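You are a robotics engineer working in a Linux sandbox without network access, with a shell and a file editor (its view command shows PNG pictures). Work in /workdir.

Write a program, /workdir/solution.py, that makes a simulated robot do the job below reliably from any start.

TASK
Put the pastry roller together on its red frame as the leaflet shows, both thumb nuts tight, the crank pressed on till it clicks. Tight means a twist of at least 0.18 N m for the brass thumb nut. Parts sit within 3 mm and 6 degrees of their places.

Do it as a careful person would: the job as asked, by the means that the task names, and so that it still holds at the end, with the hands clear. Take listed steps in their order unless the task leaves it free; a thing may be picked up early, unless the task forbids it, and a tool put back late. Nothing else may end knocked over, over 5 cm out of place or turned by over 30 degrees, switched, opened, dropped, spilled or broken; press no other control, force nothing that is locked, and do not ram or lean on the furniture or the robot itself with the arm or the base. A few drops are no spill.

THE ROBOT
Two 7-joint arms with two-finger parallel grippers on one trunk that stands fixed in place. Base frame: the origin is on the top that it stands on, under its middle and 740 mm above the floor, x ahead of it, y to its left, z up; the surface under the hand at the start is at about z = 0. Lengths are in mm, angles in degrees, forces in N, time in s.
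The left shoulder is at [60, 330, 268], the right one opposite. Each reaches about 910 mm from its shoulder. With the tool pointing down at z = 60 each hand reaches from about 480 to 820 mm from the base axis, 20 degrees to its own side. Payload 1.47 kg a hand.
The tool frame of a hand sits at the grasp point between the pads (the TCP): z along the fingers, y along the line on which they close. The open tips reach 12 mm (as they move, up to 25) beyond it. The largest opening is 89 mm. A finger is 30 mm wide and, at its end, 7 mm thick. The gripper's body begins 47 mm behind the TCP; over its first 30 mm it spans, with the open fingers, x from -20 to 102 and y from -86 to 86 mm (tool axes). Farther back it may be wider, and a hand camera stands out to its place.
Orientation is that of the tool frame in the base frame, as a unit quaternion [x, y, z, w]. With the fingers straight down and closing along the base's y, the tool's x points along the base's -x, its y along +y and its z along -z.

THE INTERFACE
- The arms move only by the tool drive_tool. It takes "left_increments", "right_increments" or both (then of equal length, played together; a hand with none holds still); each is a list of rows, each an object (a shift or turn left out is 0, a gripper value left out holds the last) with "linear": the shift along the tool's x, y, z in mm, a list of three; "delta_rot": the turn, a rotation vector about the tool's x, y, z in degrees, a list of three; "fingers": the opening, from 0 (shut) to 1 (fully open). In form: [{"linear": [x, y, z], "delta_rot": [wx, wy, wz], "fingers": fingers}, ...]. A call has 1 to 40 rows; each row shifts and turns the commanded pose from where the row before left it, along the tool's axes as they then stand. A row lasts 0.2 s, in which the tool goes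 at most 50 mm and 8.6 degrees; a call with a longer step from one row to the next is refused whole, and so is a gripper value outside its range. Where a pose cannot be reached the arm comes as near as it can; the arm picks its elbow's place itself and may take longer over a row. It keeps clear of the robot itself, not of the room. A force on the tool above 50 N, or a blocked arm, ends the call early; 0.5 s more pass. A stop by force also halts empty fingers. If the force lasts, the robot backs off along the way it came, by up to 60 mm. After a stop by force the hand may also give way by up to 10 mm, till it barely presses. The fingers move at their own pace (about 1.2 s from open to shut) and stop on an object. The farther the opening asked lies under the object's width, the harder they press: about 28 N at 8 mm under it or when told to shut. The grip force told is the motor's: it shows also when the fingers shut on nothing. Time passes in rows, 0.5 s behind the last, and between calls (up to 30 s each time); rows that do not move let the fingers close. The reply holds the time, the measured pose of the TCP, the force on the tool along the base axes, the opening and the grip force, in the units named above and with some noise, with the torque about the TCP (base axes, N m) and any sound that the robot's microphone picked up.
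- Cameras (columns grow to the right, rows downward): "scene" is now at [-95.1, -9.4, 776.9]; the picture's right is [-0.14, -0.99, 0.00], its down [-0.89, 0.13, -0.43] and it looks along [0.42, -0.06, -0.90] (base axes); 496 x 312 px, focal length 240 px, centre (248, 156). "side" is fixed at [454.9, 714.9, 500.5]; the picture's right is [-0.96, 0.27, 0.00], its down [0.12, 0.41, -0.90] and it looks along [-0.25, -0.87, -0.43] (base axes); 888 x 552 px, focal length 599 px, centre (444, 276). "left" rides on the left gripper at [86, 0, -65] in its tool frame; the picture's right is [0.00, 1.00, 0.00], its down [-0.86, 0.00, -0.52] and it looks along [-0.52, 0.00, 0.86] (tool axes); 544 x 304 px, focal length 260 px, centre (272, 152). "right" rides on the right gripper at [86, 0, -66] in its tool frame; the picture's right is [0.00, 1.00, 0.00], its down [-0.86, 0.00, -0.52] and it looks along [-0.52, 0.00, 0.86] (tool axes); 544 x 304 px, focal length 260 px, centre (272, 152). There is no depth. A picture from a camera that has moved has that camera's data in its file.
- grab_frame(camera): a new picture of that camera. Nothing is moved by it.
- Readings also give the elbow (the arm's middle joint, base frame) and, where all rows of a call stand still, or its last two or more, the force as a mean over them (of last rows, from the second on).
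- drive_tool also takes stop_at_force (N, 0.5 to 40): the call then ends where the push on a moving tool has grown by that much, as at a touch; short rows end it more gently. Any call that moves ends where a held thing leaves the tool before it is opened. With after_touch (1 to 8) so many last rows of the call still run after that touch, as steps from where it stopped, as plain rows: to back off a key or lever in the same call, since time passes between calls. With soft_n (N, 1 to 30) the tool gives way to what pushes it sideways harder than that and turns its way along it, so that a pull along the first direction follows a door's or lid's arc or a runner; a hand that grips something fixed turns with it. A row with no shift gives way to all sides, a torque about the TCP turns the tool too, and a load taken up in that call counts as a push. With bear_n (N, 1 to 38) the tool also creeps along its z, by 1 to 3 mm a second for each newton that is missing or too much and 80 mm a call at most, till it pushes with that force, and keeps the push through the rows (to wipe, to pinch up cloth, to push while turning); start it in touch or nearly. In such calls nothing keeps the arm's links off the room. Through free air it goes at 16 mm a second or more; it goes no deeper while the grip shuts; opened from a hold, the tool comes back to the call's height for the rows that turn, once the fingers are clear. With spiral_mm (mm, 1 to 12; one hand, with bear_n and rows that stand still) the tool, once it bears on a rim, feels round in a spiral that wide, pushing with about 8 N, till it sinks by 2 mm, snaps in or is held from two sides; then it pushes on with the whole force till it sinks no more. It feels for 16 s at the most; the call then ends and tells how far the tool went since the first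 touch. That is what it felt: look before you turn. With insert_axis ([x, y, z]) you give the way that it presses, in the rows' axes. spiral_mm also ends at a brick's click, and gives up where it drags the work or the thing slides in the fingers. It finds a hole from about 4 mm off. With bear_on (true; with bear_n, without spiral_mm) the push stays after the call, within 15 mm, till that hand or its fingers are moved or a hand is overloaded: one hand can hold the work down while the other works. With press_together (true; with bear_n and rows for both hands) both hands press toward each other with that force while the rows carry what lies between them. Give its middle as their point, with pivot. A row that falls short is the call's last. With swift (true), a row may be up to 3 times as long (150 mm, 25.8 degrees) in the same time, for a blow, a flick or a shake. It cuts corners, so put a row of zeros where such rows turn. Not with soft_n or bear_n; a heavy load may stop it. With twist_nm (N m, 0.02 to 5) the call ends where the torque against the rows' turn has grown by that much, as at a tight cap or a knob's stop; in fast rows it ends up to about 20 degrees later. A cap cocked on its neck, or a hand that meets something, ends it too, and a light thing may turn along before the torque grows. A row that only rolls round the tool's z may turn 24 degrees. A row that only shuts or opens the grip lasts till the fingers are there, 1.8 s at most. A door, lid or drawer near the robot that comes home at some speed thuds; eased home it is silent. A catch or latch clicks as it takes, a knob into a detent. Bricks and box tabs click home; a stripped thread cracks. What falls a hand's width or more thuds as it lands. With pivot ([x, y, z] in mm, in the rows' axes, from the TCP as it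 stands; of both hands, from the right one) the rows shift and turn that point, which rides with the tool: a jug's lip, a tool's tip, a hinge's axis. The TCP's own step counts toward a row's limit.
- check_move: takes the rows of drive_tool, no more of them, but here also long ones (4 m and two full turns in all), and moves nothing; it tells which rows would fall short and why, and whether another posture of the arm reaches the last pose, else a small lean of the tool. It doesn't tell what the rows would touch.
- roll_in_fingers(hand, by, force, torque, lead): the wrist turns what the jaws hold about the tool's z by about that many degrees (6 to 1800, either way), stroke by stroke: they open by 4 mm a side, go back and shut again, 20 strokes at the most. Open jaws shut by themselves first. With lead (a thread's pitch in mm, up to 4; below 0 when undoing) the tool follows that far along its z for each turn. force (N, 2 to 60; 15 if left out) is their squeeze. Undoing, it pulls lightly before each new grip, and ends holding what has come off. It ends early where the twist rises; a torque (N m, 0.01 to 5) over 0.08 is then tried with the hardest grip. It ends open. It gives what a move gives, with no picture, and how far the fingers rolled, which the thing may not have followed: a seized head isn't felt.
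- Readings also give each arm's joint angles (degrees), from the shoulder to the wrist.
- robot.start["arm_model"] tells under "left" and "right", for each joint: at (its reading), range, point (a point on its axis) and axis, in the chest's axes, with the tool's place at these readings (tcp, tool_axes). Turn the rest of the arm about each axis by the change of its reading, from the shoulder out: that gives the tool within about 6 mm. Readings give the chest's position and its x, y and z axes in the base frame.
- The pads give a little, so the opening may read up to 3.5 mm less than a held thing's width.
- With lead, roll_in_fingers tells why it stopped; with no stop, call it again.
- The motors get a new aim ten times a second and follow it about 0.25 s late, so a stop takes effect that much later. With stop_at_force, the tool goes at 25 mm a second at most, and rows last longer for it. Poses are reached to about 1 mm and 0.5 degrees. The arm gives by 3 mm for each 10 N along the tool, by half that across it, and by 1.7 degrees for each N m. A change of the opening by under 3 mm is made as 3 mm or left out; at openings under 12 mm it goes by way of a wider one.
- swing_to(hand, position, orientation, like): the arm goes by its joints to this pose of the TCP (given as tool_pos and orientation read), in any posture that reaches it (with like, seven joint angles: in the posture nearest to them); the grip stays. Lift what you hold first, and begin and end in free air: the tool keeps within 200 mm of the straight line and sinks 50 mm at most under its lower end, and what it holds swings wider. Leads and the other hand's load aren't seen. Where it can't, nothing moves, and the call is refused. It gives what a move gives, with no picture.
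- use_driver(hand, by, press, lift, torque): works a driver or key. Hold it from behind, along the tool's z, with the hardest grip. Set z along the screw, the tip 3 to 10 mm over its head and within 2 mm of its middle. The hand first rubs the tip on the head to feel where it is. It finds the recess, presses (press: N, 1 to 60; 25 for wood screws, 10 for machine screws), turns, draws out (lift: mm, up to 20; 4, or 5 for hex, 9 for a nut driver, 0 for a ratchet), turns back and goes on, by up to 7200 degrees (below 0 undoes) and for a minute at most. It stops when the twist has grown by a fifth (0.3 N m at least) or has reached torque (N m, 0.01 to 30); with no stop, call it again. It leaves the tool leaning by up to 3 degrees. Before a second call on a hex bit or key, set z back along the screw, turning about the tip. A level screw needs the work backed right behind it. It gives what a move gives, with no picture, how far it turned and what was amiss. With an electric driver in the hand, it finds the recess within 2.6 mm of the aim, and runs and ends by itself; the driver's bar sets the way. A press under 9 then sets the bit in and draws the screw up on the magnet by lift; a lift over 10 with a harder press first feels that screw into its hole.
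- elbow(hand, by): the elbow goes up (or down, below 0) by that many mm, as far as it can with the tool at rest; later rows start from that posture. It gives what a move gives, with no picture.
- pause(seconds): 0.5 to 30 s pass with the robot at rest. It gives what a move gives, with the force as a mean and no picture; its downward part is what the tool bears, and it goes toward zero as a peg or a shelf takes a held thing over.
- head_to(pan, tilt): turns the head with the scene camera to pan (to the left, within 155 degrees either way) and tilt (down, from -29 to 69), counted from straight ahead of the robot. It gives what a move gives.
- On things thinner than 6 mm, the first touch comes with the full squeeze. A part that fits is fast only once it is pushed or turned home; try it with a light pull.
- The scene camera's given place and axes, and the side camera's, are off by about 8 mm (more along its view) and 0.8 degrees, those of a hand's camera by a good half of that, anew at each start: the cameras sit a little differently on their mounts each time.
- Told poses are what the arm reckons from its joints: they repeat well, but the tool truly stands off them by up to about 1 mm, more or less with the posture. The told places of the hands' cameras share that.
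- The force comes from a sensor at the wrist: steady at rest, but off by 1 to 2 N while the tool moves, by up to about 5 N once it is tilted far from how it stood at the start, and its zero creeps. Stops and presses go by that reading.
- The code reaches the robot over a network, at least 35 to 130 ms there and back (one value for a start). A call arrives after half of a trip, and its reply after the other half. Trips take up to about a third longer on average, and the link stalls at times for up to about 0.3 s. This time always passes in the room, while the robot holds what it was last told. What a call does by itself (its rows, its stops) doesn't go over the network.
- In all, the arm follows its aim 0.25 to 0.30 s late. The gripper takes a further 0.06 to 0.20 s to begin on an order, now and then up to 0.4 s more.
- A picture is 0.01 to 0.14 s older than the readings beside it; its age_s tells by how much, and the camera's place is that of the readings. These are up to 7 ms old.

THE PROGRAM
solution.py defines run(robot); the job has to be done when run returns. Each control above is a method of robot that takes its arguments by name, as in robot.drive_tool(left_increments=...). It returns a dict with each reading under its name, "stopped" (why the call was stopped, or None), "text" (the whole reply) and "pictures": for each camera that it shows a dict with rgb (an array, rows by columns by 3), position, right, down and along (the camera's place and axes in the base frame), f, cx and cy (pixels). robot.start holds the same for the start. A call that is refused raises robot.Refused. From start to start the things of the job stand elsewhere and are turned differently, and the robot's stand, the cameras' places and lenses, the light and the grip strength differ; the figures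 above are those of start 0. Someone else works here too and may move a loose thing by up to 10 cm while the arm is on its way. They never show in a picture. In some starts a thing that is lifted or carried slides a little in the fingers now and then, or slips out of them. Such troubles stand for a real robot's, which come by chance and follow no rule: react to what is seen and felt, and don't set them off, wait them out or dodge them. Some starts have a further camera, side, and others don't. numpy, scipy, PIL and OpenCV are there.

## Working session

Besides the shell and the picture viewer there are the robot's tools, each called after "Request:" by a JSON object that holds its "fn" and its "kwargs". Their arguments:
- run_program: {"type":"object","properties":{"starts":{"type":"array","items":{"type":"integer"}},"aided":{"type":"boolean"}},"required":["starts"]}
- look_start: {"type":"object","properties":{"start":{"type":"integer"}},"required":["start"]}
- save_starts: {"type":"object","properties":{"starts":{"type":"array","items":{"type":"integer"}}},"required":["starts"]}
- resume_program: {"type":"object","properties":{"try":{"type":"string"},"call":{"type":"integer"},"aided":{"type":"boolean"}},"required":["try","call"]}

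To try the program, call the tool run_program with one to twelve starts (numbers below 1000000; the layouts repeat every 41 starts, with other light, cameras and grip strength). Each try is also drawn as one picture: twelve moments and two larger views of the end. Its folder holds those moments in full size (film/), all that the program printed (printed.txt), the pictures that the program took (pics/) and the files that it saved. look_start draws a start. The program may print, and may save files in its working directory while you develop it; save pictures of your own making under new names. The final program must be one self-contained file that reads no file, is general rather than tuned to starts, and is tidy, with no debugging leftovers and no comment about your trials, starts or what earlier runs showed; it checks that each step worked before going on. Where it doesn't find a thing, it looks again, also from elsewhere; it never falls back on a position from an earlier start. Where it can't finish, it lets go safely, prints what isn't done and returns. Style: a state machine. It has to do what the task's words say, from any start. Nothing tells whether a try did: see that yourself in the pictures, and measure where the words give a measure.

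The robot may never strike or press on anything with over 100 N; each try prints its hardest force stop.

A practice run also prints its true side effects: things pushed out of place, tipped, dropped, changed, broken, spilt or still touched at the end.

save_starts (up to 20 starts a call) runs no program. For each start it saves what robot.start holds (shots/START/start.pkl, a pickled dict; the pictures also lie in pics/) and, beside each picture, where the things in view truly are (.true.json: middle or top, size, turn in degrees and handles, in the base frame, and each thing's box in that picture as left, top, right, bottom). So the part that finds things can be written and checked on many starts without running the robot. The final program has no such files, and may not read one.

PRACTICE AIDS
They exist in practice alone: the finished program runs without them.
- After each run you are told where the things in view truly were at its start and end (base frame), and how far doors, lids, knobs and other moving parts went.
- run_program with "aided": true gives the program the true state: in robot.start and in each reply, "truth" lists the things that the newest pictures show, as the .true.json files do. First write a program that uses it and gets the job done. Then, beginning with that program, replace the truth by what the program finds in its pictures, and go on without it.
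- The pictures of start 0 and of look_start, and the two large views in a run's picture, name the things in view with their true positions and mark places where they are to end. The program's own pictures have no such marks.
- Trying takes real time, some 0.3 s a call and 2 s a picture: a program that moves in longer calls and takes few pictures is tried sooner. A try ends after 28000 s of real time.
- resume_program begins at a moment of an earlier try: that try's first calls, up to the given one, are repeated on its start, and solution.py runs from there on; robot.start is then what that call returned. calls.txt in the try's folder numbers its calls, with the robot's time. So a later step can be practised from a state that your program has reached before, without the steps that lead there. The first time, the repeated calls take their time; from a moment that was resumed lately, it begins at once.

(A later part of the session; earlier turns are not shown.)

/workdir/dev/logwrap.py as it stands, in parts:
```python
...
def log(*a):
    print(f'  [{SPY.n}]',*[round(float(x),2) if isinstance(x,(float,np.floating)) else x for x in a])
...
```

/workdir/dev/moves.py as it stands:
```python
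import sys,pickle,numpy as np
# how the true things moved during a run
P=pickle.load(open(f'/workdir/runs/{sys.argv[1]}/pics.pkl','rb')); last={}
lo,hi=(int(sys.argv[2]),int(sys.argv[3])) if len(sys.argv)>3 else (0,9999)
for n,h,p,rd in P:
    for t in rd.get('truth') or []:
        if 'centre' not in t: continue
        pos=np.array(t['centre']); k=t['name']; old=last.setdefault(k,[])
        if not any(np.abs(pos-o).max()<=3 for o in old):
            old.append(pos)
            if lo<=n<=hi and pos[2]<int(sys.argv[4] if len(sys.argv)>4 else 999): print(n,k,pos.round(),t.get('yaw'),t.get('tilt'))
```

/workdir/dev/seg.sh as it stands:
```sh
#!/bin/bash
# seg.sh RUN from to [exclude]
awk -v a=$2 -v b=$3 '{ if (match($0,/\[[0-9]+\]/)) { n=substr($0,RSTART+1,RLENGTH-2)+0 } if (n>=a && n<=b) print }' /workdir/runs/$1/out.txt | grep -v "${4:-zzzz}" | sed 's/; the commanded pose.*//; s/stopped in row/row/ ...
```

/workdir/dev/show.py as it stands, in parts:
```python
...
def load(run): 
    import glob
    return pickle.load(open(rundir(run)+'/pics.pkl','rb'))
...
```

```bash
cd /workdir; dev/seg.sh 032_start68 200 345 "sink\|aim\|review" 190
```

```text
 [202] load 14.1 [0.86 0.86] [-1.34 1.33 -0.36] [-1.34 1.33 -0.36]
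[202] t=326 == offer (left spacer)
FORCED DROP offer left spacer
 [203] travel left [ 296.68 -203.08 257.72] 130
 [205] TEXT left hand out of reach, approached as far as the arm can: row 1
left spacer: it slipped out of the fingers
[210] t=336 == recover (left spacer)
[211] t=339 == choose (left spacer)
[211] t=339 == find (left spacer)
 [212] travel left [ 313.41 -202.77 216. ] 318
 [215] travel left [ 297.71 -218.47 216. ] 216
 [218] TEXT left hand out of reach, approached as far as the arm can: row 1
 [219] on frame -0.84 [ 0.39 -0.38 -0.84 0.8 0.01 -0.28] [0.37 0.53 0.51 0.78 0. ]
 [219] sighting spacer [ 213.32 -328.29 4.45] [ 0. -0. 1.] 0.89 1
 [219] sighting spacer [ 207.28 -165.08 4.38] [-0. -0. 1.] 0.83 0
 [219] sighting spacer [ 226.53 -171.4 27.7 ] [-1. -0. -0.] 0.21 0
[219] t=347 == choose (left spacer)
 [219] try left spacer True left 2.93 [ 207.28 -165.08 4.5 ] [-0. 0. -1.] 32 
 [220] travel left [ 207.28 -165.08 131.8 ] 225
[221] t=354 == approach (left spacer)
 [222] confirm spacer [ 207.02 -164.89 4.44] [-0.27 0.18 -0.03 -0. 0. 0.63] [0.95 0.95 0.95 0.94 1. 0.83 1. ]
 [224] confirm spacer [ 207.14 -164.96 4.37] [ 0.07 -0.03 -0.08 -0. 0. -0.04] [0.92 0.92 0.97 0.88 1. 0.94 1. ]
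 [226] at grasp [-0.08 0.37 0.2 ] [ 0.1 -0.4 0.7]
[226] t=360 == grasp (left spacer)
 [229] gripped 14.1 [ 0. -0.3 0.6] [ 0.05 -0.08 -0.03 -0. 0. -0.04] [0.81 0.63 0.31]
 [229] aside [0. 0. 0.]
 [232] load 14.1 [0.84 0.84] [-0.96 0.98 -0.32] [-0.96 0.98 -0.32]
[232] t=365 == offer (left spacer)
 [233] check: left hand would fall short: row 1, 2, 3, 4, 5, 6, 7, 8, 9, 10, 11, 12, 13, 14 (row 1: the arm would meet the other arm; short by 85.0 mm and 0.0 degrees; another posture of the
 [234] check: left hand would fall short: row 1, 2, 3, 4, 5, 6, 7, 8, 9, 10, 11, 12, 13, 14, 15, 16, 17, 18, 19 (row 1: the arm would meet the other arm; short by 85.0 mm and 0.0 degrees; an
 [234] travel left [ 340.02 -190.08 233.63] None
left spacer: the arm can't reach its place
[234] t=365 == recover (left spacer)
 [236] load 14.1 [0.84 0.84] [-0.9 0.86 -0.2 ] [-0.9 0.86 -0.2 ]
[236] t=367 == set_down (left spacer)
 [237] travel left [199.93 -90.1 91.63] 130
 [240] load 14.1 [0.88 0.88] [-1.13 1.31 -0.87] [-1.13 1.31 -0.87]
 [242] set down [0.87 0. 0.17] [0. 0. 3.8]
[245] t=383 == choose (left spacer)
 [245] try left spacer True left 0.17 [200. -90. 4.5] [ 0. 0. -1.] 32 
 [246] travel left [200. -90. 131.8] 130
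[249] t=390 == approach (left spacer)
 [250] confirm spacer [200.68 -90.16 4.5 ] [ 0.68 -0.16 0. -0. -0. -0.26] [0.96 0.96 0.97 0.94 1. 0.84 1. ]
 [252] confirm spacer [200.83 -90.04 4.37] [ 0.06 0.06 -0.05 -0. -0. -0.12] [0.93 0.93 0.97 0.91 1. 0.93 1. ]
 [254] at grasp [-0.76 0.61 -0.4 ] [-0.1 -0.3 0.5]
[254] t=396 == grasp (left spacer)
 [257] gripped 14.1 [-0.1 -0.3 0.5] [-0.6 -0.39 -0.03 -0. 0. -0.15] [0.85 0.63 0.35]
 [257] aside [0. 0. 0.]
 [260] load 14.1 [0.85 0.85] [-0.93 0.97 -0.37] [-0.93 0.97 -0.37]
[260] t=401 == offer (left spacer)
 [261] travel left [ 340.8 -190.13 234.23] 130
 [263] load 14.1 [0.84 0.84] [-0.83 0.85 -0.23] [-0.83 0.85 -0.23]
 [265] load 14.1 [0.8 0.8] [-0.93 0.97 -0.37] [-0.93 0.97 -0.37]
 [265] target [-0.08 0.25 0.11 -0. 0. -0.04] [0.86 0.67]
[267] t=410 == lower (left spacer)
[272] t=420 == withdraw_from_part (left spacer)
[274] t=422 == inspect (left spacer)
 [275] on frame -0.02 [-0.45 0.02 -0.02 0.01 0.05 0.17] [0.6 0.74 0.74 0.95 0.17]
[275] t=422 == choose (right spacer)
 [275] try right spacer False left 106.03 [ 213.29 -328.3 4.5 ] [ 0. 0. -1.] 32.0 
 [276] check: left hand would fall short: row 7, 8, 9 (row 7: the arm would meet the other arm; short by 5.0 mm and 1.0 degrees; no clear posture reaches the last pose from here; it does wit
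 [277] check: left hand would fall short: row 7, 8, 9 (row 7: the arm would meet the other arm; short by 4.0 mm and 0.0 degrees; no clear posture reaches the last pose from here; it does wit
 [277] travel left [ 213.29 -328.3 131.5 ] None
 [277] try right spacer False left 111.86 [ 213.29 -328.3 4.5 ] [ 0.24 -0.44 -0.87] 64.5 
 [278] check: left hand would fall short: row 17, 18, 19, 20, 21 (row 17: the arm would meet the other arm; short by 13.0 mm and 7.0 degrees; no clear posture reaches the last pose from here
 [279] check: left hand would fall short: row 16, 17, 18, 19, 20, 21 (row 16: the arm would meet the other arm; short by 3.0 mm and 2.0 degrees; no clear posture reaches the last pose from h
 [279] travel left [ 188.74 -283.81 118.48] None
 [279] try right spacer False left 111.86 [ 213.29 -328.3 4.5 ] [ 0.24 -0.44 -0.87] 64.5 
 [280] check: left hand would fall short: row 10, 11, 12 (row 10: the arm would meet the other arm; short by 26.0 mm and 7.0 degrees; no clear posture reaches the last pose from here; it doe
 [281] check: left hand would fall short: row 10, 11, 12 (row 10: the arm would meet the other arm; short by 22.0 mm and 7.0 degrees; no clear posture reaches the last pose from here; it doe
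 [281] travel left [ 188.74 -283.81 118.48] None
right spacer: no hand can get at it
[281] t=422 == recover (right spacer)
[282] t=431 == choose (right spacer)
[282] t=431 == find (right spacer)
 [285] travel right [ 228.99 -328.3 216. ] 330
 [288] travel right [ 213.29 -312.6 216. ] 216
 [291] TEXT right hand out of reach, approached as far as the arm can: row 1
 [292] sighting spacer [ 212.62 -328.06 4.36] [0. 0. 1.] 0.77 0
 [292] stray blue [ 212. -329. 10.] 39
 [293] travel right [ 185.82 -260.01 216. ] 215
 [296] TEXT right hand out of reach, approached as far as the arm can: row 1
 [298] travel right [ 170.12 -244.31 216. ] 216
 [301] sighting spacer [ 212.72 -328.24 4.39] [-0. 0. 1.] 0.74 0
 [301] stray blue [ 207.06 -331.76 10. ] 28
 [302] travel right [ 355.82 -260.03 271. ] 280
 [306] travel right [ 340.12 -244.33 271. ] 271
 [309] TEXT right hand out of reach, approached as far as the arm can: row 1
 [310] on frame -2.51 [-0.1 -0.01 -2.51 -0.17 -0.04 0.37] [0.26 0.34 0.5 0.71 0. ]
 [310] sighting spacer [ 212. -328.3 4.46] [0. 0. 1.] 0.73 0
 [310] stray blue [ 215. -327.5 10. ] 34
 [311] travel right [ 170.1 -515.71 216. ] 272
 [316] travel right [ 185.8 -500.01 216. ] 216
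 [318] TEXT right hand out of reach, approached as far as the arm can: row 1
 [320] TEXT right hand out of reach, approached as far as the arm can: row 1
 [321] sighting spacer [ 213.88 -330.29 7.7 ] [0. 1. 0.] 0.61 0
[321] t=506 == choose (right spacer)
 [321] try right spacer False left 124.02 [ 213.88 -330.29 7.75] [-0. -0. -1.] 27.0 
 [322] travel right [ 300. -700. 330.] 216
 [324] check: left hand would fall short: row 24, 25, 26 (row 24: the arm would meet the other arm; short by 11.0 mm and 2.0 degrees; no clear posture reaches the last pose from here; it doe
 [325] check: left hand would fall short: row 24, 25, 26 (row 24: the arm would meet the other arm; short by 9.0 mm and 1.0 degrees; no clear posture reaches the last pose from here; it does
 [325] travel left [ 213.88 -330.29 131.42] None
 [325] try right spacer False left 133.32 [ 213.88 -330.29 7.75] [ 0.24 -0.44 -0.87] 64.5 
 [326] check: left hand would fall short: row 18, 19, 20 (row 18: the arm would meet the other arm; short by 64.0 mm and 6.0 degrees; no clear posture reaches the last pose from here; it doe
 [327] check: left hand would fall short: row 18, 19, 20 (row 18: the arm would meet the other arm; short by 67.0 mm and 6.0 degrees; no clear posture reaches the last pose from here; it doe
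 [327] travel left [ 188.25 -283.32 118.48] None
 [327] try right spacer False left 140.28 [ 213.88 -330.29 7.75] [ 0.24 -0.44 -0.87] 64.5 
 [328] check: left hand would fall short: row 21, 22, 23, 24 (row 21: the arm would meet the other arm; short by 12.0 mm and 3.0 degrees; no clear posture reaches the last pose from here; it
 [329] check: left hand would fall short: row 19, 20, 21, 22 (row 19: the arm would meet the other arm; short by 6.0 mm and 2.0 degrees; no clear posture reaches the last pose from here; it 
 [329] travel left [ 183.27 -274.2 118.48] None
right spacer: no hand can get at it
[329] t=511 == recover (right spacer)
[329] t=511 == choose (right spacer)
[329] t=511 == find (right spacer)
 [330] travel right [ 229.58 -330.29 216. ] 330
 [333] travel right [ 213.88 -345.99 216. ] 216
 [335] TEXT right hand out of reach, approached as far as the arm can: row 1
 [337] sighting spacer [ 212.87 -328.63 4.35] [ 0. -0. 1.] 0.77 0
 [337] stray blue [ 212. -329. 10.] 39
 [338] travel right [ 185.82 -260.01 216. ] 216
 [342] travel right [ 170.12 -244.31 216. ] 216
 [345] sighting spacer [ 212.55 -328.09 4.36] [ 0. -0. 1.] 0.7 0
 [345] stray blue [ 211.84 -328.9 10. ] 38
```

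```bash
cd /workdir; python3 - <<'E'
import pickle,numpy as np
L=pickle.load(open('runs/032_start63/log.pkl','rb'))
for n,name,kw,rd,dt in L:
    if n in (503,504,505,506,508,513,519,522,525,528,536,537) and 'left_tool_pos' in rd:
        print(n,name,'L',rd['left_tool_pos'],rd['left_joint angles'],rd['left_elbow'],'R',rd['right_tool_pos'],rd['right_joint angles'],rd['right_elbow'])
    if n in (529,535): print(rd['text'][:900])
L=pickle.load(open('runs/032_start68/log.pkl','rb'))
for n,name,kw,rd,dt in L:
    if n in (226,231,274) and 'left_tool_pos' in rd:
        print(n,name,'L',rd['left_tool_pos'],rd['left_joint angles'],rd['left_elbow'],'R',rd['right_tool_pos'],rd['right_joint angles'],rd['right_elbow'])
    if n in (233,276,278,280): print(rd['text'][:900])
E
grep -h "\] frame" runs/*/out.txt | wc -l
```

```text
503 drive_tool L [260.9, -70.9, 75.4] [23.2, 13.4, 40.2, 132.0, -13.9, 38.7, -106.1] [145.0, 257.1, 543.8] R [301.9, -698.6, 330.0] [-18.3, -9.3, -35.1, 108.3, -5.5, 79.4, 5.7] [46.1, -357.0, 563.8]
504 drive_tool L [260.5, -69.8, 300.0] [19.3, -8.3, 41.2, 111.7, 5.6, 74.7, -120.9] [45.8, 298.1, 564.1] R [301.9, -698.6, 330.0] [-18.3, -9.3, -35.1, 108.3, -5.5, 79.4, 5.7] [46.1, -357.0, 563.8]
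505 swing_to L [310.1, 400.0, 330.2] [-15.9, -43.3, 0.2, 136.3, 0.1, 86.9, 14.5] [-97.0, 285.0, 517.0] R [301.9, -698.6, 330.1] [-18.3, -9.3, -35.1, 108.3, -5.5, 79.4, 5.7] [46.1, -357.0, 563.8]
508 drive_tool L [310.3, 399.7, 330.2] [-15.8, -43.3, 0.3, 136.3, 0.0, 86.9, 14.4] [-97.0, 285.0, 517.0] R [258.5, -10.1, 117.6] [39.5, 13.9, 27.3, 120.0, -17.8, 76.7, -14.0] [134.0, -238.0, 541.0]
513 drive_tool L [310.4, 399.7, 330.2] [-15.8, -43.3, 0.3, 136.3, 0.0, 86.9, 14.4] [-97.0, 285.0, 517.0] R [260.5, -66.0, 27.9] [37.2, 17.7, 24.1, 133.3, -24.2, 60.5, -11.1] [153.8, -231.8, 532.9]
522 drive_tool L [310.3, 399.7, 330.2] [-15.8, -43.3, 0.3, 136.3, 0.0, 86.9, 14.4] [-97.0, 285.0, 517.0] R [248.1, -51.7, 89.7] [62.0, 25.7, 19.1, 120.7, -39.2, 92.0, 162.7] [125.2, -170.1, 510.0]
525 drive_tool L [310.4, 399.7, 330.2] [-15.8, -43.3, 0.3, 136.3, 0.0, 86.9, 14.4] [-97.0, 285.0, 517.0] R [248.3, -51.8, 24.4] [63.2, 35.2, 17.0, 119.1, -42.0, 86.3, 168.3] [140.8, -135.8, 479.0]
528 drive_tool L [310.4, 399.7, 330.2] [-15.8, -43.3, 0.3, 136.3, 0.0, 86.9, 14.4] [-97.0, 285.0, 517.0] R [226.2, -14.4, 49.3] [66.5, 36.1, 18.5, 111.8, -38.9, 92.7, 166.8] [130.0, -127.9, 475.0]
right hand would fall short: row 1 (row 1: the arm would meet the other arm; short by 16.0 mm and 0.0 degrees; another posture of the arm reaches the last pose)
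clock: 805.1
left_tool_pos: [310.4, 399.6, 330.2]
left_orientation: [0.966, 0.259, 0.002, -0.001]
left_contact_force: [1.2, -0.2, 0.3]
left_ft_torque: [0.04, 0.18, 0.02]
left_grip_width: 36.3
left_grip_force: 0.0
left_joint angles: [-15.8, -43.3, 0.3, 136.3, 0.0, 86.9, 14.4]
left_elbow: [-97.0, 285.0, 517.0]
right_tool_pos: [225.8, -14.4, 113.3]
right_orientation: [0.752, -0.429, 0.433, 0.248]
right_contact_force: [0.4, -0.6, 0.3]
right_ft_torque: [0.08, 0.03, 0.0]
right_grip_width: 63.1
right_grip_force: 0.1
right_joint angles: [66.1, 27.7, 19.6, 112.7, -36.7, 98.2, 162.2]
right_elbow: [117.0, -159.1, 505.1]
right hand out of reach, approached as far as the arm can: row 2 (row 2: the arm would meet the other arm; short by 20.0 mm and 0.0 degrees)
right joints allow a turn about the tool's z of: [10.0, -260.0]
chest position: [-0.1, -0.1, 268.0]
chest axes: [[1.0, 0.0, 0.0], [0.0, 1.0, 0
536 drive_tool L [310.4, 399.7, 330.2] [-15.8, -43.3, 0.3, 136.3, 0.0, 86.9, 14.4] [-97.0, 285.0, 517.0] R [226.8, -13.9, 114.3] [66.1, 27.7, 19.5, 112.4, -36.7, 98.4, 162.1] [117.0, -158.0, 504.0]
537 drive_tool L [310.4, 399.7, 330.2] [-15.8, -43.3, 0.3, 136.3, 0.0, 86.9, 14.4] [-97.0, 285.0, 517.0] R [226.7, -14.0, 114.2] [66.1, 27.8, 19.5, 112.4, -36.7, 98.4, 162.1] [117.0, -158.0, 504.0]
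226 drive_tool L [206.9, -164.6, 26.6] [55.1, 28.0, 18.7, 117.6, -14.3, 36.6, -56.7] [150.2, 171.9, 503.1] R [301.5, -700.2, 329.8] [-21.5, -8.9, -32.5, 108.3, -4.8, 79.1, 4.8] [47.9, -356.0, 563.9]
231 drive_tool L [206.4, -164.0, 78.7] [53.1, 21.6, 21.4, 117.0, -11.0, 43.3, -58.9] [137.0, 196.0, 521.9] R [301.5, -700.1, 329.7] [-21.5, -8.9, -32.5, 108.3, -4.8, 79.1, 4.8] [47.9, -356.0, 563.9]
left hand would fall short: row 1, 2, 3, 4, 5, 6, 7, 8, 9, 10, 11, 12, 13, 14 (row 1: the arm would meet the other arm; short by 85.0 mm and 0.0 degrees; another posture of the arm reaches the last pose)
274 drive_tool L [341.3, -189.4, 207.3] [51.1, 25.0, 13.2, 87.7, -6.1, 68.2, -114.7] [157.9, 190.1, 512.0] R [301.5, -700.1, 329.7] [-21.5, -8.9, -32.5, 108.3, -4.8, 79.1, 4.8] [47.9, -356.0, 563.9]
left hand would fall short: row 7, 8, 9 (row 7: the arm would meet the other arm; short by 5.0 mm and 1.0 degrees; no clear posture reaches the last pose from here; it does with the tool turned by [-7.0, 13.0, 0.0] degrees about the base axes)
left hand would fall short: row 17, 18, 19, 20, 21 (row 17: the arm would meet the other arm; short by 13.0 mm and 7.0 degrees; no clear posture reaches the last pose from here; it does with the tool turned by [-6.0, 11.0, -7.0] degrees about the base axes)
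left hand would fall short: row 10, 11, 12 (row 10: the arm would meet the other arm; short by 26.0 mm and 7.0 degrees; no clear posture reaches the last pose from here; it does with the tool turned by [-6.0, 11.0, -7.0] degrees about the base axes)
49
```

View /workdir/runs/032_start63/film.png

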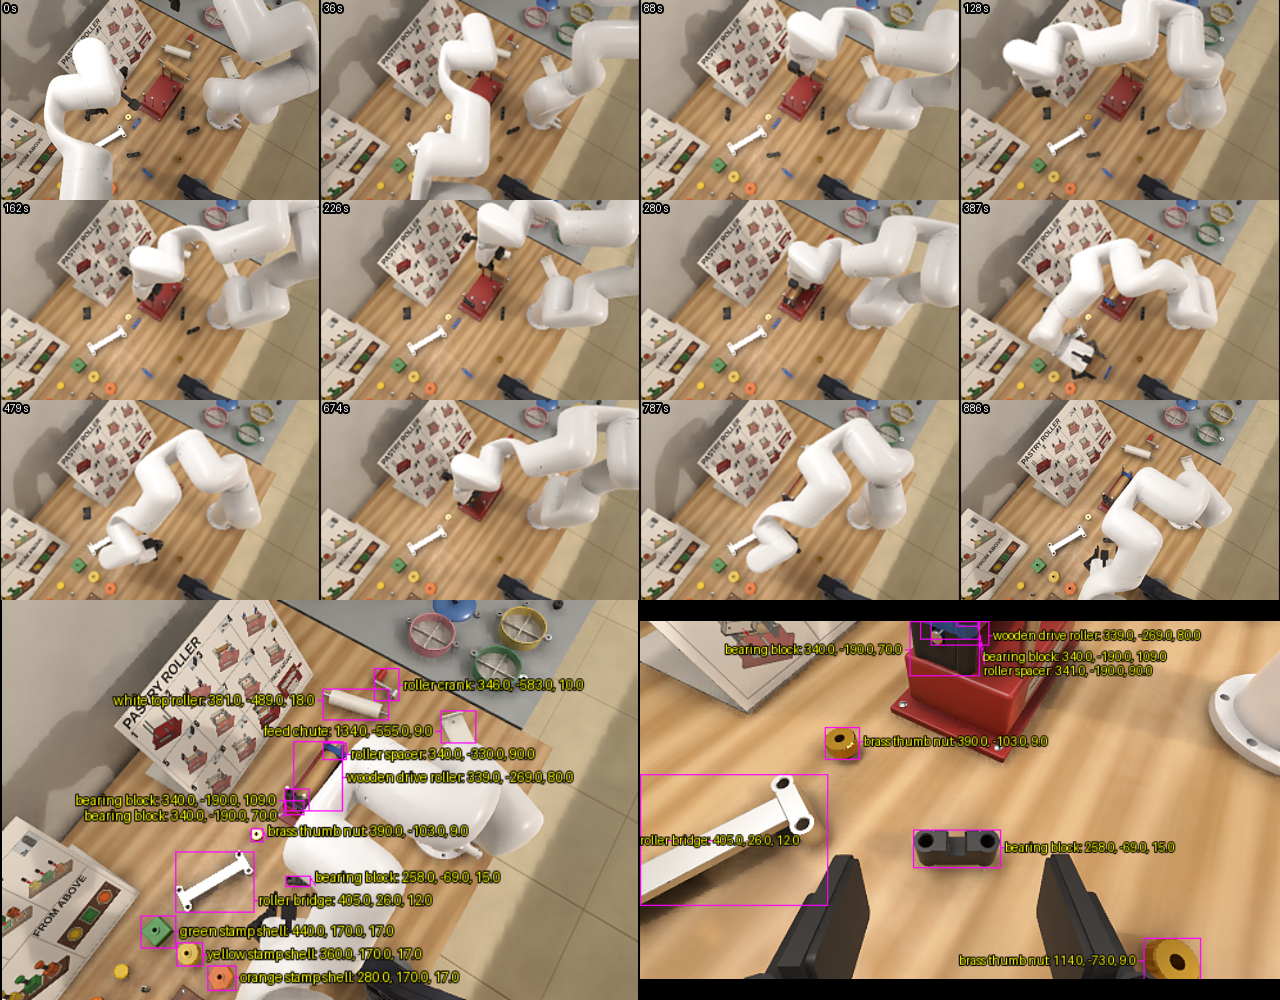

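```bash
cd /workdir; python3 dev/moves.py 032_start38 840 1300 | cut -c1-100; dev/seg.sh 032_start38 846 1160 "sink\|aim\|review\|travel\|TEXT\|on frame\|at grasp\|aside" 150 | head -120
```

```text
846 roller crank [ 419. -621.   62.] 89.0 90
852 roller crank [ 408. -654.   10.] 68.0 90
880 roller crank [ 408. -654.   61.] 68.0 90
886 roller crank [ 340. -550.   75.] 0.0 90
895 roller crank [ 340. -551.   10.] 0.0 90
905 roller crank [ 341. -551.   62.] 0.0 90
909 roller crank [ 360. -550.   75.] 60.0 90
920 roller crank [ 361. -551.   10.] 60.0 90
930 roller crank [ 360. -551.   62.] 60.0 90
935 roller crank [ 380. -550.  106.] 1.0 90
943 roller crank [ 367. -532.   10.] -129.0 90
962 roller crank [ 366. -532.   62.] -128.0 90
966 roller crank [ 340. -531.  105.] -1.0 90
975 roller crank [ 327. -517.   10.] -138.0 90
995 roller crank [ 326. -517.   62.] -137.0 90
999 roller crank [ 300. -511.  106.] -32.0 90
1007 roller crank [ 302. -491.   10.] -160.0 90
1027 roller crank [ 302. -491.   62.] -160.0 90
1031 roller crank [ 280. -491.  105.] -31.0 90
1039 roller crank [ 298. -477.  183.] -177.0 86
1043 roller crank [ 302. -455.  184.] -87.0 86
1048 roller crank [ 156. -510.  183.] 92.0 86
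1052 roller crank [ 178. -514.  183.] -178.0 86
1055 roller crank [ 439. -514.  182.] -178.0 86
1059 roller crank [ 442. -492.  182.] -88.0 86
1063 roller crank [ 178. -654.  183.] -177.0 87
1067 roller crank [ 156. -650.  183.] 93.0 87
1067 yellow tiffin tier [ 145. -900.   15.] 0.0 0
1072 roller crank [ 350. -274.  238.] -178.0 87
1076 roller crank [ 354. -251.  239.] -88.0 87
1081 roller crank [ 416. -650.  183.] 92.0 87
1085 roller crank [ 438. -653.  183.] -178.0 87
1090 roller crank [ 180. -273.  186.] 178.0 87
1094 roller crank [ 184. -249.  185.] -93.0 87
1098 roller crank [ 440. -276.  185.] 177.0 87
1102 roller crank [ 416. -272.  185.] 88.0 87
1106 roller crank [182. -33. 186.] 178.0 87
1110 roller crank [186.  -9. 185.] -92.0 88
1114 roller crank [443. -35. 185.] 178.0 88
1118 roller crank [446. -11. 186.] -92.0 88
1122 roller crank [163. 134. 186.] -2.0 88
1132 roller crank [445. 131. 184.] -91.0 88
1132 yellow stamp button [450. 268.  10.] -90.0 0
1136 roller crank [442. 108. 184.] 179.0 88
1142 roller crank [487. 100.  23.] 165.0 14
 [846] load 6.0 [0.69 0.69] [0.15 0.28 1.4 ] [0.15 0.28 1.4 ]
[846] t=1533 == offer (crank)
FORCED DROP lift crank
crank: it slipped out of the fingers
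[852] t=1541 == recover (crank)
[854] t=1546 == choose (crank)
[854] t=1546 == find (crank)
 [866] sighting crank [ 407.15 -653.61 9.48] [-0. -0. -1.] 0.7 0
 [866] sighting crank [ 286.93 -327.18 9.62] [ 0. -0. -1.] 0.46 0
 [866] sighting crank [ 377.18 -328.12 9.6 ] [0. 0. 1.] 0.39 0
 [866] stray pale [ 387.5 -680. 10. ] 49
 [866] stray pale [ 460. -685. 10.] 154
[866] t=1561 == choose (crank)
 [866] try crank False right 38.29 [ 407.15 -653.61 9.61] [ 0.24 -0.1 -0.97] 28.22 
[869] t=1568 == approach (crank)
 [870] confirm crank [ 407.37 -653.54 9.32] [ 0.22 0.07 -0.15 0. 0. 0.33] [0.72 0.72 0.67 0.9 1. 0.97 0.83]
 [872] confirm crank [ 407.43 -653.34 9.37] [ 0.07 0.2 -0.19 -0. 0. -0.23] [0.61 0.61 0.68 0.62 1. 0.93 0.84]
[874] t=1574 == grasp (crank)
 [877] gripped 19.5 [ 0.4 -1. -0.2] [-0.38 0.5 0.02 -0. -0. -0. ] [0.67 0.34 0.73]
 [880] load 19.5 [0.64 0.64] [ 0.33 -0.54 1.36] [ 0.33 -0.54 1.36]
[880] t=1579 == set_down (crank)
 [886] load 19.5 [0.77 0.77] [ 0.08 -0.33 0.27] [ 0.08 -0.33 0.27]
 [888] set down [ 0.5 -0.24 -0.38] [ 0.5 -0.9 -0.5]
[891] t=1595 == choose (crank)
 [891] try crank False right 19.64 [ 340. -550. 9.61] [-0.82 -0. -0.57] 24.0 
 [891] try crank False right 32.26 [ 340. -550. 9.61] [-0. 0.26 -0.97] 37.22 
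[894] t=1600 == approach (crank)
 [895] confirm crank [ 340.23 -550.63 9.43] [ 0.25 -0.68 -0.1 -0. 0. -0.48] [0.76 0.76 0.78 0.69 1. 0.76 0.98]
 [897] confirm crank [ 340.39 -550.59 9.85] [ 0.11 -0.04 0.23 -0. 0. -0.06] [0.76 0.76 0.77 0.68 1. 0.7 0.96]
[899] t=1605 == grasp (crank)
 [902] gripped 19.5 [ 0. -1.3 -0.5] [ 0.48 0.12 0.05 -0. 0. -0.43] [0.66 0.67 0.71]
 [905] load 19.5 [0.83 0.83] [ 0.49 -0.66 0.32] [ 0.49 -0.66 0.32]
[905] t=1610 == set_down (crank)
 [909] load 19.5 [0.8 0.8] [ 0.45 -0.62 0.4 ] [ 0.45 -0.62 0.4 ]
 [911] set down [ 0.32 -0.5 -0.05] [ 0.9 -1.3 0.7]
[914] t=1622 == choose (crank)
 [914] try crank False right 19.07 [ 360. -550. 9.61] [-0.41 -0.71 -0.57] 24.0 
[919] t=1630 == approach (crank)
 [920] confirm crank [ 360.81 -551.32 9.57] [ 0.79 -1.35 -0.02 -0. -0. 0.27] [0.81 0.81 0.78 0.88 1. 0.99 1. ]
 [922] confirm crank [ 360.89 -551.19 9.67] [ 0.07 0.13 0.03 -0. -0. -0.12] [0.76 0.76 0.77 0.88 0.92 0.97 0.98]
[924] t=1636 == grasp (crank)
 [927] gripped 6.0 [ 0.8 -0.6 -0.7] [ 0.52 0.01 0.02 -0. -0. 0.22] [0.68 0.25 0.34]
 [930] load 6.0 [0.76 0.76] [ 0.39 -0.5 1.25] [ 0.39 -0.5 1.25]
[930] t=1640 == set_down (crank)
 [935] load 6.0 [0.66 0.66] [-0.02 -0.78 2.75] [-0.02 -0.78 2.75]
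 [937] set down [-0.41 -0.12 -1.93] [ 0.3 -1.1 -0.6]
[940] t=1656 == choose (crank)
[940] t=1656 == find (crank)
 [947] sighting crank [ 366.62 -531.94 9.64] [-0. 0. -1.] 0.69 0
 [947] sighting crank [ 285.54 -326.5 9.58] [-0. -0. -1.] 0.44 0
 [947] sighting crank [ 578.65 -264.21 9.64] [-0. 0. 1.] 0.38 0
 [947] sighting crank [ 581.25 -216.68 9.61] [-0. 0. 1.] 0.36 0
 [947] sighting crank [ 351.54 -351.52 9.6 ] [ 0. -0. -1.] 0.31 0
[947] t=1665 == choose (crank)
 [947] try crank False right 19.28 [ 366.62 -531.94 9.61] [ 0.51 0.64 -0.57] 24.0 
[951] t=1676 == approach (crank)
 [952] confirm crank [ 366.48 -531.2 9.36] [-0.19 0.67 -0.13 0. -0. 0.33] [0.75 0.75 0.73 0.83 1. 0.99 1. ]
 [954] confirm crank [ 366.32 -531.52 9.54] [-0.12 -0.23 -0.07 0. -0. -0.25] [0.71 0.71 0.71 0.81 0.92 0.97 0.95]
[956] t=1681 == grasp (crank)
 [959] gripped 6.0 [ 0. -1.9 -0.5] [-0.33 0.46 0.01 0. 0. 0.03] [0.71 0.19 0.34]
 [962] load 6.0 [0.71 0.71] [ 0.15 -0.08 0.6 ] [ 0.15 -0.08 0.6 ]
[962] t=1686 == set_down (crank)
 [966] load 6.0 [0.74 0.74] [ 0.29 -0.84 1.45] [ 0.29 -0.84 1.45]
 [968] set down [-0.36 -0.38 -1.01] [ 0.2 -1. -0.6]
[971] t=1701 == choose (crank)
[971] t=1701 == find (crank)
 [980] sighting crank [ 326.49 -517.19 9.6 ] [-0. 0. -1.] 0.65 0
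 [980] sighting crank [ 573.74 -194.7 9.64] [ 0. 0. -1.] 0.36 0
 [980] sighting crank [ 551.48 -289.91 9.61] [ 0. -0. -1.] 0.36 0
 [980] sighting crank [ 585.8 -320.81 9.62] [ 0. -0. 1.] 0.32 0
[980] t=1714 == choose (crank)
 [980] try crank False right 19.75 [ 326.49 -517.19 9.61] [ 0.6 0.55 -0.57] 24.0 
[984] t=1723 == approach (crank)
 [985] confirm crank [ 327.08 -516.56 9.41] [ 0.55 0.59 -0.1 0. -0. -0.01] [0.85 0.85 0.84 0.89 1. 0.99 0.99]
 [987] confirm crank [ 326.3 -516.72 9.28] [-0.4 -0.12 -0.23 0. -0. 0.18] [0.74 0.74 0.76 0.68 0.92 0.96 0.97]
[989] t=1729 == grasp (crank)
 [992] gripped 6.0 [-0.3 -1.4 -0.3] [-0.32 0.46 0.01 0. 0. 0.05] [0.74 0.46 0.34]
 [995] load 6.0 [0.71 0.71] [ 0.15 -0.5 0.84] [ 0.15 -0.5 0.84]
[995] t=1734 == set_down (crank)
 [999] load 6.0 [0.7 0.7] [-0.22 0.85 -0.01] [-0.22 0.85 -0.01]
 [1001] set down [-0.42 0.08 -1.1 ] [ 0.1 -1.1 -0.5]
[1004] t=1748 == choose (crank)
[1004] t=1748 == find (crank)
 [1011] sighting crank [ 301.65 -491.17 9.57] [-0. 0. -1.] 0.7 0
 [1011] sighting crank [ 592.4 -196.65 9.6 ] [0. 0. 1.] 0.42 0
 [1011] sighting crank [ 366.12 -326.86 9.6 ] [-0. -0. 1.] 0.4 0
 [1011] sighting crank [ 541.3 -301.31 9.61] [-0. -0. -1.] 0.39 0
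 [1011] sighting crank [ 575.7 -310.49 9.61] [0. 0. 1.] 0.32 0
 [1011] sighting crank [ 302.8 -352.02 9.6 ] [ 0. -0. 1.] 0.27 0
[1011] t=1756 == choose (crank)
 [1011] try crank False right 22.47 [ 301.65 -491.17 9.61] [ 0.77 0.28 -0.57] 24.0 
[1016] t=1768 == approach (crank)
 [1017] confirm crank [ 301.83 -490.31 9.46] [ 0.16 0.86 -0.08 0. -0. -0.05] [0.81 0.81 0.82 0.79 1. 0.99 0.99]
 [1019] confirm crank [ 301.49 -490.24 9.41] [-0.09 0.1 -0.12 0. -0. -0.1 ] [0.73 0.73 0.79 0.87 0.92 0.97 0.98]
[1021] t=1774 == grasp (crank)
 [1024] gripped 6.0 [ 0. -1.4 -0.8] [-0.14 0.48 0.01 0. -0. 0.07] [0.71 0.3 0.34]
 [1027] load 6.0 [0.76 0.76] [ 0.18 -0.27 1.1 ] [ 0.18 -0.27 1.1 ]
[1027] t=1778 == set_down (crank)
 [1031] load 6.0 [0.67 0.67] [-0.08 0.37 0.79] [-0.08 0.37 0.79]
 [1033] set down [-0.25 -0.76 -2.16] [ 0. -1.5 -0.4]
[1036] t=1793 == choose (crank)
[1036] t=1793 == find (crank)
 [1043] sighting crank [ 373.99 -326.54 9.63] [ 0. -0. 1.] 0.44 0
 [1052] sighting crank [ 298.96 -346.65 9.62] [-0. -0. 1.] 0.47 0
 [1059] sighting crank [ 371.05 -235.48 9.6 ] [ 0. -0. 1.] 0.5 0
 [1059] sighting crank [ 566.01 -778.11 9.59] [-0. -0. 1.] 0.34 0
 [1059] sighting crank [ 376.76 -326.75 9.61] [0. 0. 1.] 0.33 0
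 [1059] sighting crank [ 289.89 -771.23 9.6 ] [-0. 0. -1.] 0.3 0
 [1059] stray dark [ 380. -655. 10.] 9
 [1059] stray pale [ 437.5 -660. 10. ] 60
 [1067] sighting crank [ 361.03 -328.24 9.64] [ 0. -0. 1.] 0.6 0
 [1067] sighting crank [ 24.3 -401.36 9.6 ] [-0. -0. 1.] 0.16 0
 [1076] sighting crank [ 572.96 -333.88 9.58] [-0. 0. 1.] 0.37 0
 [1076] sighting crank [ 592.48 -249.78 9.63] [-0. -0. -1.] 0.35 0
 [1076] sighting crank [ 708.6 -473.69 9.6 ] [ 0. -0. -1.] 0.35 0
 [1076] sighting crank [ 597.29 -281.78 9.6 ] [ 0. 0. -1.] 0.34 0
 [1076] sighting crank [ 706.02 -334.54 9.6 ] [ 0. -0. 1.] 0.34 0
 [1076] sighting crank [ -22.52 -434.43 9.61] [ 0. -0. 1.] 0.07 0
 [1085] sighting crank [ 371.22 -328.05 9.61] [-0. -0. 1.] 0.61 0
 [1085] sighting crank [ 296.98 -379.5 9.62] [ 0. -0. -1.] 0.31 0
```

```bash
cd /workdir; python3 dev/moves.py 032_start60 1020 1500 | cut -c1-100; dev/seg.sh 032_start60 1026 1290 "sink\|aim\|review\|travel\|TEXT\|on frame\|at grasp\|aside" 150 | head -80
```

```text
1026 roller crank [ 313. -500.   62.] -8.0 90
1032 roller crank [ 214. -530.   23.] -115.0 17
 [1026] load 5.9 [0.74 0.74] [0.01 0.18 0.37] [0.01 0.18 0.37]
[1026] t=1847 == offer (crank)
FORCED DROP lift crank
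crank: it slipped out of the fingers
[1032] t=1853 == recover (crank)
[1033] t=1856 == choose (crank)
[1033] t=1856 == find (crank)
 [1043] sighting crank [ 589.02 -171.34 9.61] [ 0. -0. 1.] 0.47 0
 [1043] sighting crank [ 205.76 -525.01 9.7 ] [ 0. -0. 1.] 0.29 0
 [1043] stray pale [ 267.5 -575. 10. ] 351
 [1043] stray pale [ 215. -510. 10.] 9
 [1053] sighting crank [ 305.21 -257.73 9.61] [-0. 0. 1.] 0.55 0
 [1053] sighting crank [ 549.93 -238.72 9.61] [ 0. 0. -1.] 0.38 0
 [1053] sighting crank [ 198.96 -524.09 9.57] [0. 0. 1.] 0.33 1
 [1053] sighting crank [ 295.66 -668.81 9.59] [-0. 0. -1.] 0.31 0
 [1053] stray pale [ 330. -595. 10.] 359
 [1053] stray pale [ 580. -570. 10.] 37
 [1062] sighting crank [ 359.86 -227.76 9.62] [ 0. -0. 1.] 0.59 0
 [1062] sighting crank [ 308.3 -247.59 9.62] [-0. -0. 1.] 0.37 0
 [1062] stray pale [ 35. -630. 10.] 9
 [1062] stray pale [ 162.5 -590. 10. ] 632
 [1062] stray pale [ 225. -500. 10.] 9
 [1069] sighting crank [ 370.21 -226.13 9.63] [ 0. -0. 1.] 0.44 0
 [1069] sighting crank [ 572.7 -329.01 9.58] [-0. -0. 1.] 0.43 0
 [1069] sighting crank [ 197.5 -586.38 9.61] [ 0. -0. 1.] 0.33 1
 [1069] sighting crank [ 646.52 -348.73 9.62] [-0. 0. -1.] 0.33 0
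 [1069] sighting crank [ 292.07 -670.6 9.62] [-0. 0. -1.] 0.28 0
 [1069] sighting crank [ 143.49 -555.84 9.61] [0. 0. 1.] 0.16 1
 [1077] sighting crank [ 280.85 -228.14 9.62] [-0. 0. -1.] 0.44 0
 [1077] sighting crank [ 227.11 -563.03 9.63] [ 0. -0. -1.] 0.35 1
 [1086] sighting crank [ 564.13 -288.87 9.61] [-0. 0. 1.] 0.4 0
 [1086] sighting crank [ 576.42 -237.78 9.59] [-0. -0. 1.] 0.38 0
 [1086] sighting crank [ 173.74 -552.77 9.63] [0. 0. 1.] 0.34 1
 [1094] sighting crank [ 349.36 -240.65 9.58] [ 0. -0. -1.] 0.38 0
 [1094] sighting crank [ 535.79 -205.89 9.63] [ 0. -0. -1.] 0.37 0
 [1094] sighting crank [369.85 -98.2 9.55] [-0. -0. -1.] 0.33 0
 [1111] sighting crank [286.56 -94.18 9.53] [-0. -0. 1.] 0.57 0
 [1111] sighting crank [364.69 -94.14 9.57] [ 0. -0. -1.] 0.48 0
 [1118] sighting crank [282.66 -92.27 9.6 ] [0. 0. 1.] 0.45 0
 [1118] sighting crank [343.83 -64.05 9.6 ] [ 0. -0. 1.] 0.36 0
 [1129] sighting crank [365.29 -92.66 9.61] [-0. -0. -1.] 0.6 0
 [1129] sighting crank [543.93 -33.68 9.6 ] [0. 0. 1.] 0.38 0
crank: it is not to be found
[1142] t=2034 == recover (crank)
[1143] t=2037 == choose (crank)
[1143] t=2037 == find (crank)
 [1153] sighting crank [298.49 -80.17 9.6 ] [ 0. 0. -1.] 0.55 0
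 [1153] sighting crank [ 233.65 -543.9 9.62] [ 0. 0. -1.] 0.45 1
 [1160] sighting crank [703.81 -46.31 9.62] [ 0. -0. -1.] 0.43 0
 [1160] sighting crank [ 564.19 -229.89 9.61] [-0. -0. 1.] 0.4 0
 [1160] sighting crank [ 370.09 -222.29 9.57] [-0. -0. 1.] 0.31 0
 [1160] sighting crank [370.15 -98.27 9.54] [-0. -0. -1.] 0.08 0
 [1170] sighting crank [ 226.97 -563.92 9.62] [ 0. -0. -1.] 0.39 1
 [1170] sighting crank [ 299.41 -260.9 9.6 ] [ 0. -0. 1.] 0.32 0
 [1178] sighting crank [ 370.33 -226.95 9.62] [-0. -0. 1.] 0.47 0
 [1178] sighting crank [ 308.37 -252.15 9.6 ] [-0. 0. 1.] 0.39 0
 [1178] sighting crank [ 537.63 -330.32 9.62] [ 0. -0. -1.] 0.35 0
 [1178] sighting crank [ 290.72 -671.2 9.62] [-0. 0. -1.] 0.34 0
 [1178] sighting crank [ 196.93 -587.25 9.61] [ 0. -0. 1.] 0.32 1
 [1186] sighting crank [344.83 -75.36 9.6 ] [-0. -0. 1.] 0.42 0
 [1186] sighting crank [271.38 -93.01 9.6 ] [ 0. -0. 1.] 0.37 0
 [1195] sighting crank [286.56 -93.55 9.53] [-0. -0. 1.] 0.58 0
 [1195] sighting crank [367.24 -94.51 9.56] [-0. -0. -1.] 0.44 0
 [1206] sighting crank [ 360.25 -227.23 9.61] [-0. -0. 1.] 0.53 0
 [1206] sighting crank [ 228.96 -560.09 9.57] [-0. 0. -1.] 0.27 0
 [1206] stray pale [ 35. -630. 10.] 9
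 [1206] stray pale [ 165. -590. 10.] 650
 [1206] stray pale [ 225. -500. 10.] 9
 [1215] sighting crank [ 304.87 -257.92 9.61] [-0. 0. 1.] 0.55 0
 [1215] sighting crank [ 574.3 -205.66 9.6 ] [ 0. -0. -1.] 0.38 0
 [1215] sighting crank [ 198.77 -524.22 9.55] [0. 0. 1.] 0.33 2
 [1215] sighting crank [ 295.37 -668.49 9.6 ] [-0. 0. -1.] 0.32 0
 [1215] stray pale [ 335. -595. 10.] 329
 [1215] stray pale [ 580. -570. 10.] 37
 [1236] sighting crank [370.32 -91.81 9.58] [-0. -0. -1.] 0.57 0
 [1236] sighting crank [291.52 -91.38 9.54] [-0. 0. 1.] 0.53 0
 [1246] sighting crank [ 310.26 -119. 68.92] [-0. 0.27 -0.96] 0.72 0
 [1246] sighting crank [ 310.24 -204.89 68.71] [-0.02 0.27 0.96] 0.64 0
 [1246] sighting crank [ 359.08 -100.11 74.48] [-0.13 0.05 0.99] 0.59 0
 [1246] sighting crank [359.07 -99.73 72.96] [-0.09 0.04 1. ] 0.58 0
```

```bash
cd /workdir; python3 dev/moves.py 032_start36 450 1300 | cut -c1-100; dev/seg.sh 032_start36 451 745 "sink\|aim\|review\|travel\|TEXT\|at grasp\|aside\|sighting.* 0\.[0-4][0-9]* [0-9]$" 150 | head -70
```

```text
451 roller bridge [500. 174.  64.] 149.0 0
458 roller bridge [ 391. -174.   27.] 120.0 90
483 roller bridge [ 391. -174.   79.] 120.0 90
487 roller bridge [ 260. -351.   93.] -120.0 90
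497 roller bridge [ 261. -351.   27.] -120.0 90
515 green tiffin tier [  95. -610.   15.] 0.0 0
532 yellow tiffin tier [  95. -750.   15.] 0.0 0
670 tiffin carrier leaflet [ 519. -870.  133.] -90.0 0
 [451] load 22.1 [0.6 0.6] [ 0.04 -0.16 0.15] [ 0.04 -0.16 0.15]
[451] t=688 == offer (bridge)
FORCED DROP offer bridge
bridge: it slipped out of the fingers
[458] t=697 == recover (bridge)
[458] t=697 == choose (bridge)
[458] t=697 == find (bridge)
 [467] on frame 19.01 [-1.27 0.34 -0.99 -0.05 0.23 0.04] [0.2 0.26 0.12 0.93 0.22]
 [467] sighting bridge [ 390.93 -174.26 27.45] [-1. -0. -0.] 0.56 0
[467] t=711 == choose (bridge)
 [467] try bridge False left 38.65 [ 390.93 -174.26 27.75] [ 0. 0. -1.] 33.5 
[472] t=743 == approach (bridge)
 [473] confirm bridge [ 390.61 -174.05 27.72] [-0.32 0.2 -0.02 0. -0. 0.15] [0.67 0.67 0.66 0.72 1. 0.53 0.91]
 [475] confirm bridge [ 390.71 -173.95 27.54] [ 0.05 0.05 -0.11 0. -0. -0.01] [0.7 0.7 0.68 0.71 1. 0.45 0.95]
[477] t=749 == grasp (bridge)
 [480] gripped 14.9 [0. 0.3 0.4] [ 0.41 0.23 -0.04 -0. -0. 0.01] [0.7 0.67 0.69]
 [483] load 14.9 [0.74 0.74] [ 0.47 -0.17 -1.21] [ 0.47 -0.17 -1.21]
[483] t=754 == set_down (bridge)
 [487] load 14.9 [0.68 0.68] [-0.23 0.19 0.11] [-0.23 0.19 0.11]
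 [489] set down [ 0.74 -0.82 -0.14] [ 0.2 -0.3 1.4]
[492] t=775 == choose (bridge)
 [492] try bridge False right 26.85 [ 260. -350. 27.75] [-0.71 0.41 -0.57] 33.5 
[496] t=786 == approach (bridge)
 [497] confirm bridge [ 259.91 -351.51 27.6 ] [-0.05 -1.53 -0.13 0. 0. 0.05] [0.43 0.74 0.9 0.78 1. 0.22 0.82]
[498] t=787 == choose (bridge)
[498] t=787 == find (bridge)
 [505] sighting bridge [ 260.5 -351.69 27.44] [-1. 0. -0.] 0.81 0
 [512] sighting bridge [ 260.61 -351.33 27.52] [-1. -0. -0.] 0.69 0
 [512] stray pale [ 462.5 -255. 10. ] 35
 [512] stray pale [ 460. -210. 10.] 9
 [519] sighting bridge [ 260.35 -351.59 27.66] [-1. 0. 0.] 0.83 0
 [528] sighting bridge [ 261.3 -351.64 27.42] [-1. -0. -0.] 0.53 0
 [537] sighting bridge [ 259.82 -352.28 27.61] [-1. 0. 0.] 0.83 0
 [546] on frame -3.99 [ 0.39 -0.34 -3.99 -0.22 -0.92 0.04] [0.28 0.26 0.35 0.85 0.65]
 [546] sighting bridge [ 261.32 -350.23 27.66] [-1. -0. 0.] 0.87 0
 [554] sighting bridge [ 261.46 -349.09 27.62] [-1. 0. -0.] 0.71 0
 [554] sighting bridge [ 244.24 -361.2 27.76] [-1. 0. 0.] 0.52 0
[554] t=914 == choose (bridge)
 [554] try bridge False right 32.83 [ 244.24 -361.2 27.75] [-0.24 0.09 -0.97] 32.0 
[557] t=925 == approach (bridge)
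 [558] confirm bridge [ 247.13 -362.72 27.39] [ 2.46 -1.08 -0.19 0. -0. -5. ] [0.07 0.15 0.14 0.26 1. 0.16 0.91]
[559] t=926 == choose (bridge)
[559] t=926 == find (bridge)
 [567] sighting bridge [ 260.89 -351.75 27.54] [-1. -0. -0.] 0.76 0
 [575] sighting bridge [ 259.76 -351.78 27.62] [-1. 0. 0.] 0.82 0
 [582] sighting bridge [ 260.59 -351.48 27.4 ] [-1. -0. -0.] 0.71 0
 [582] stray pale [ 462.5 -262.5 10. ] 47
 [582] stray pale [ 460. -210. 10.] 9
 [592] sighting bridge [ 259.76 -352.34 27.6 ] [-1. -0. 0.] 0.85 0
 [600] sighting bridge [ 261.34 -351.75 27.37] [-1. -0. -0.] 0.55 0
 [608] on frame -2.19 [ 0.79 -0.31 -2.19 -0.44 -0.86 -0.07] [0.29 0.27 0.34 0.86 0.64]
 [608] sighting bridge [ 260.85 -350.17 27.71] [-1. -0. 0.] 0.83 0
 [626] sighting bridge [ 261.07 -349.75 27.6 ] [-1. 0. -0.] 0.69 0
 [626] stray pale [ 460. -197.5 10. ] 12
bridge: it is not to be found
[665] t=1143 == recover (bridge)
[666] t=1150 == choose (bridge)
[666] t=1150 == find (bridge)
 [684] sighting bridge [ 261.03 -350.17 27.62] [-1. 0. -0.] 0.69 0
 [684] stray pale [ 465. -195. 10.] 9
[684] t=1181 == choose (bridge)
 [684] try bridge False right 26.85 [ 261.03 -350.17 27.75] [-0.71 0.41 -0.57] 33.5 
[687] t=1192 == approach (bridge)
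 [688] confirm bridge [ 260.51 -351.56 27.87] [-0.53 -1.39 0.11 -0. 0. -0.56] [0.42 0.74 0.88 0.82 1. 0.21 0.82]
[689] t=1193 == choose (bridge)
[689] t=1193 == find (bridge)
 [696] sighting bridge [ 260.81 -351.49 27.62] [-1. -0. 0.] 0.81 0
 [703] sighting bridge [ 260.7 -351.16 27.48] [-1. -0. -0.] 0.69 0
 [703] stray pale [ 462.5 -255. 10. ] 59
 [710] sighting bridge [ 260.12 -352.03 27.59] [-1. -0. 0.] 0.78 0
```

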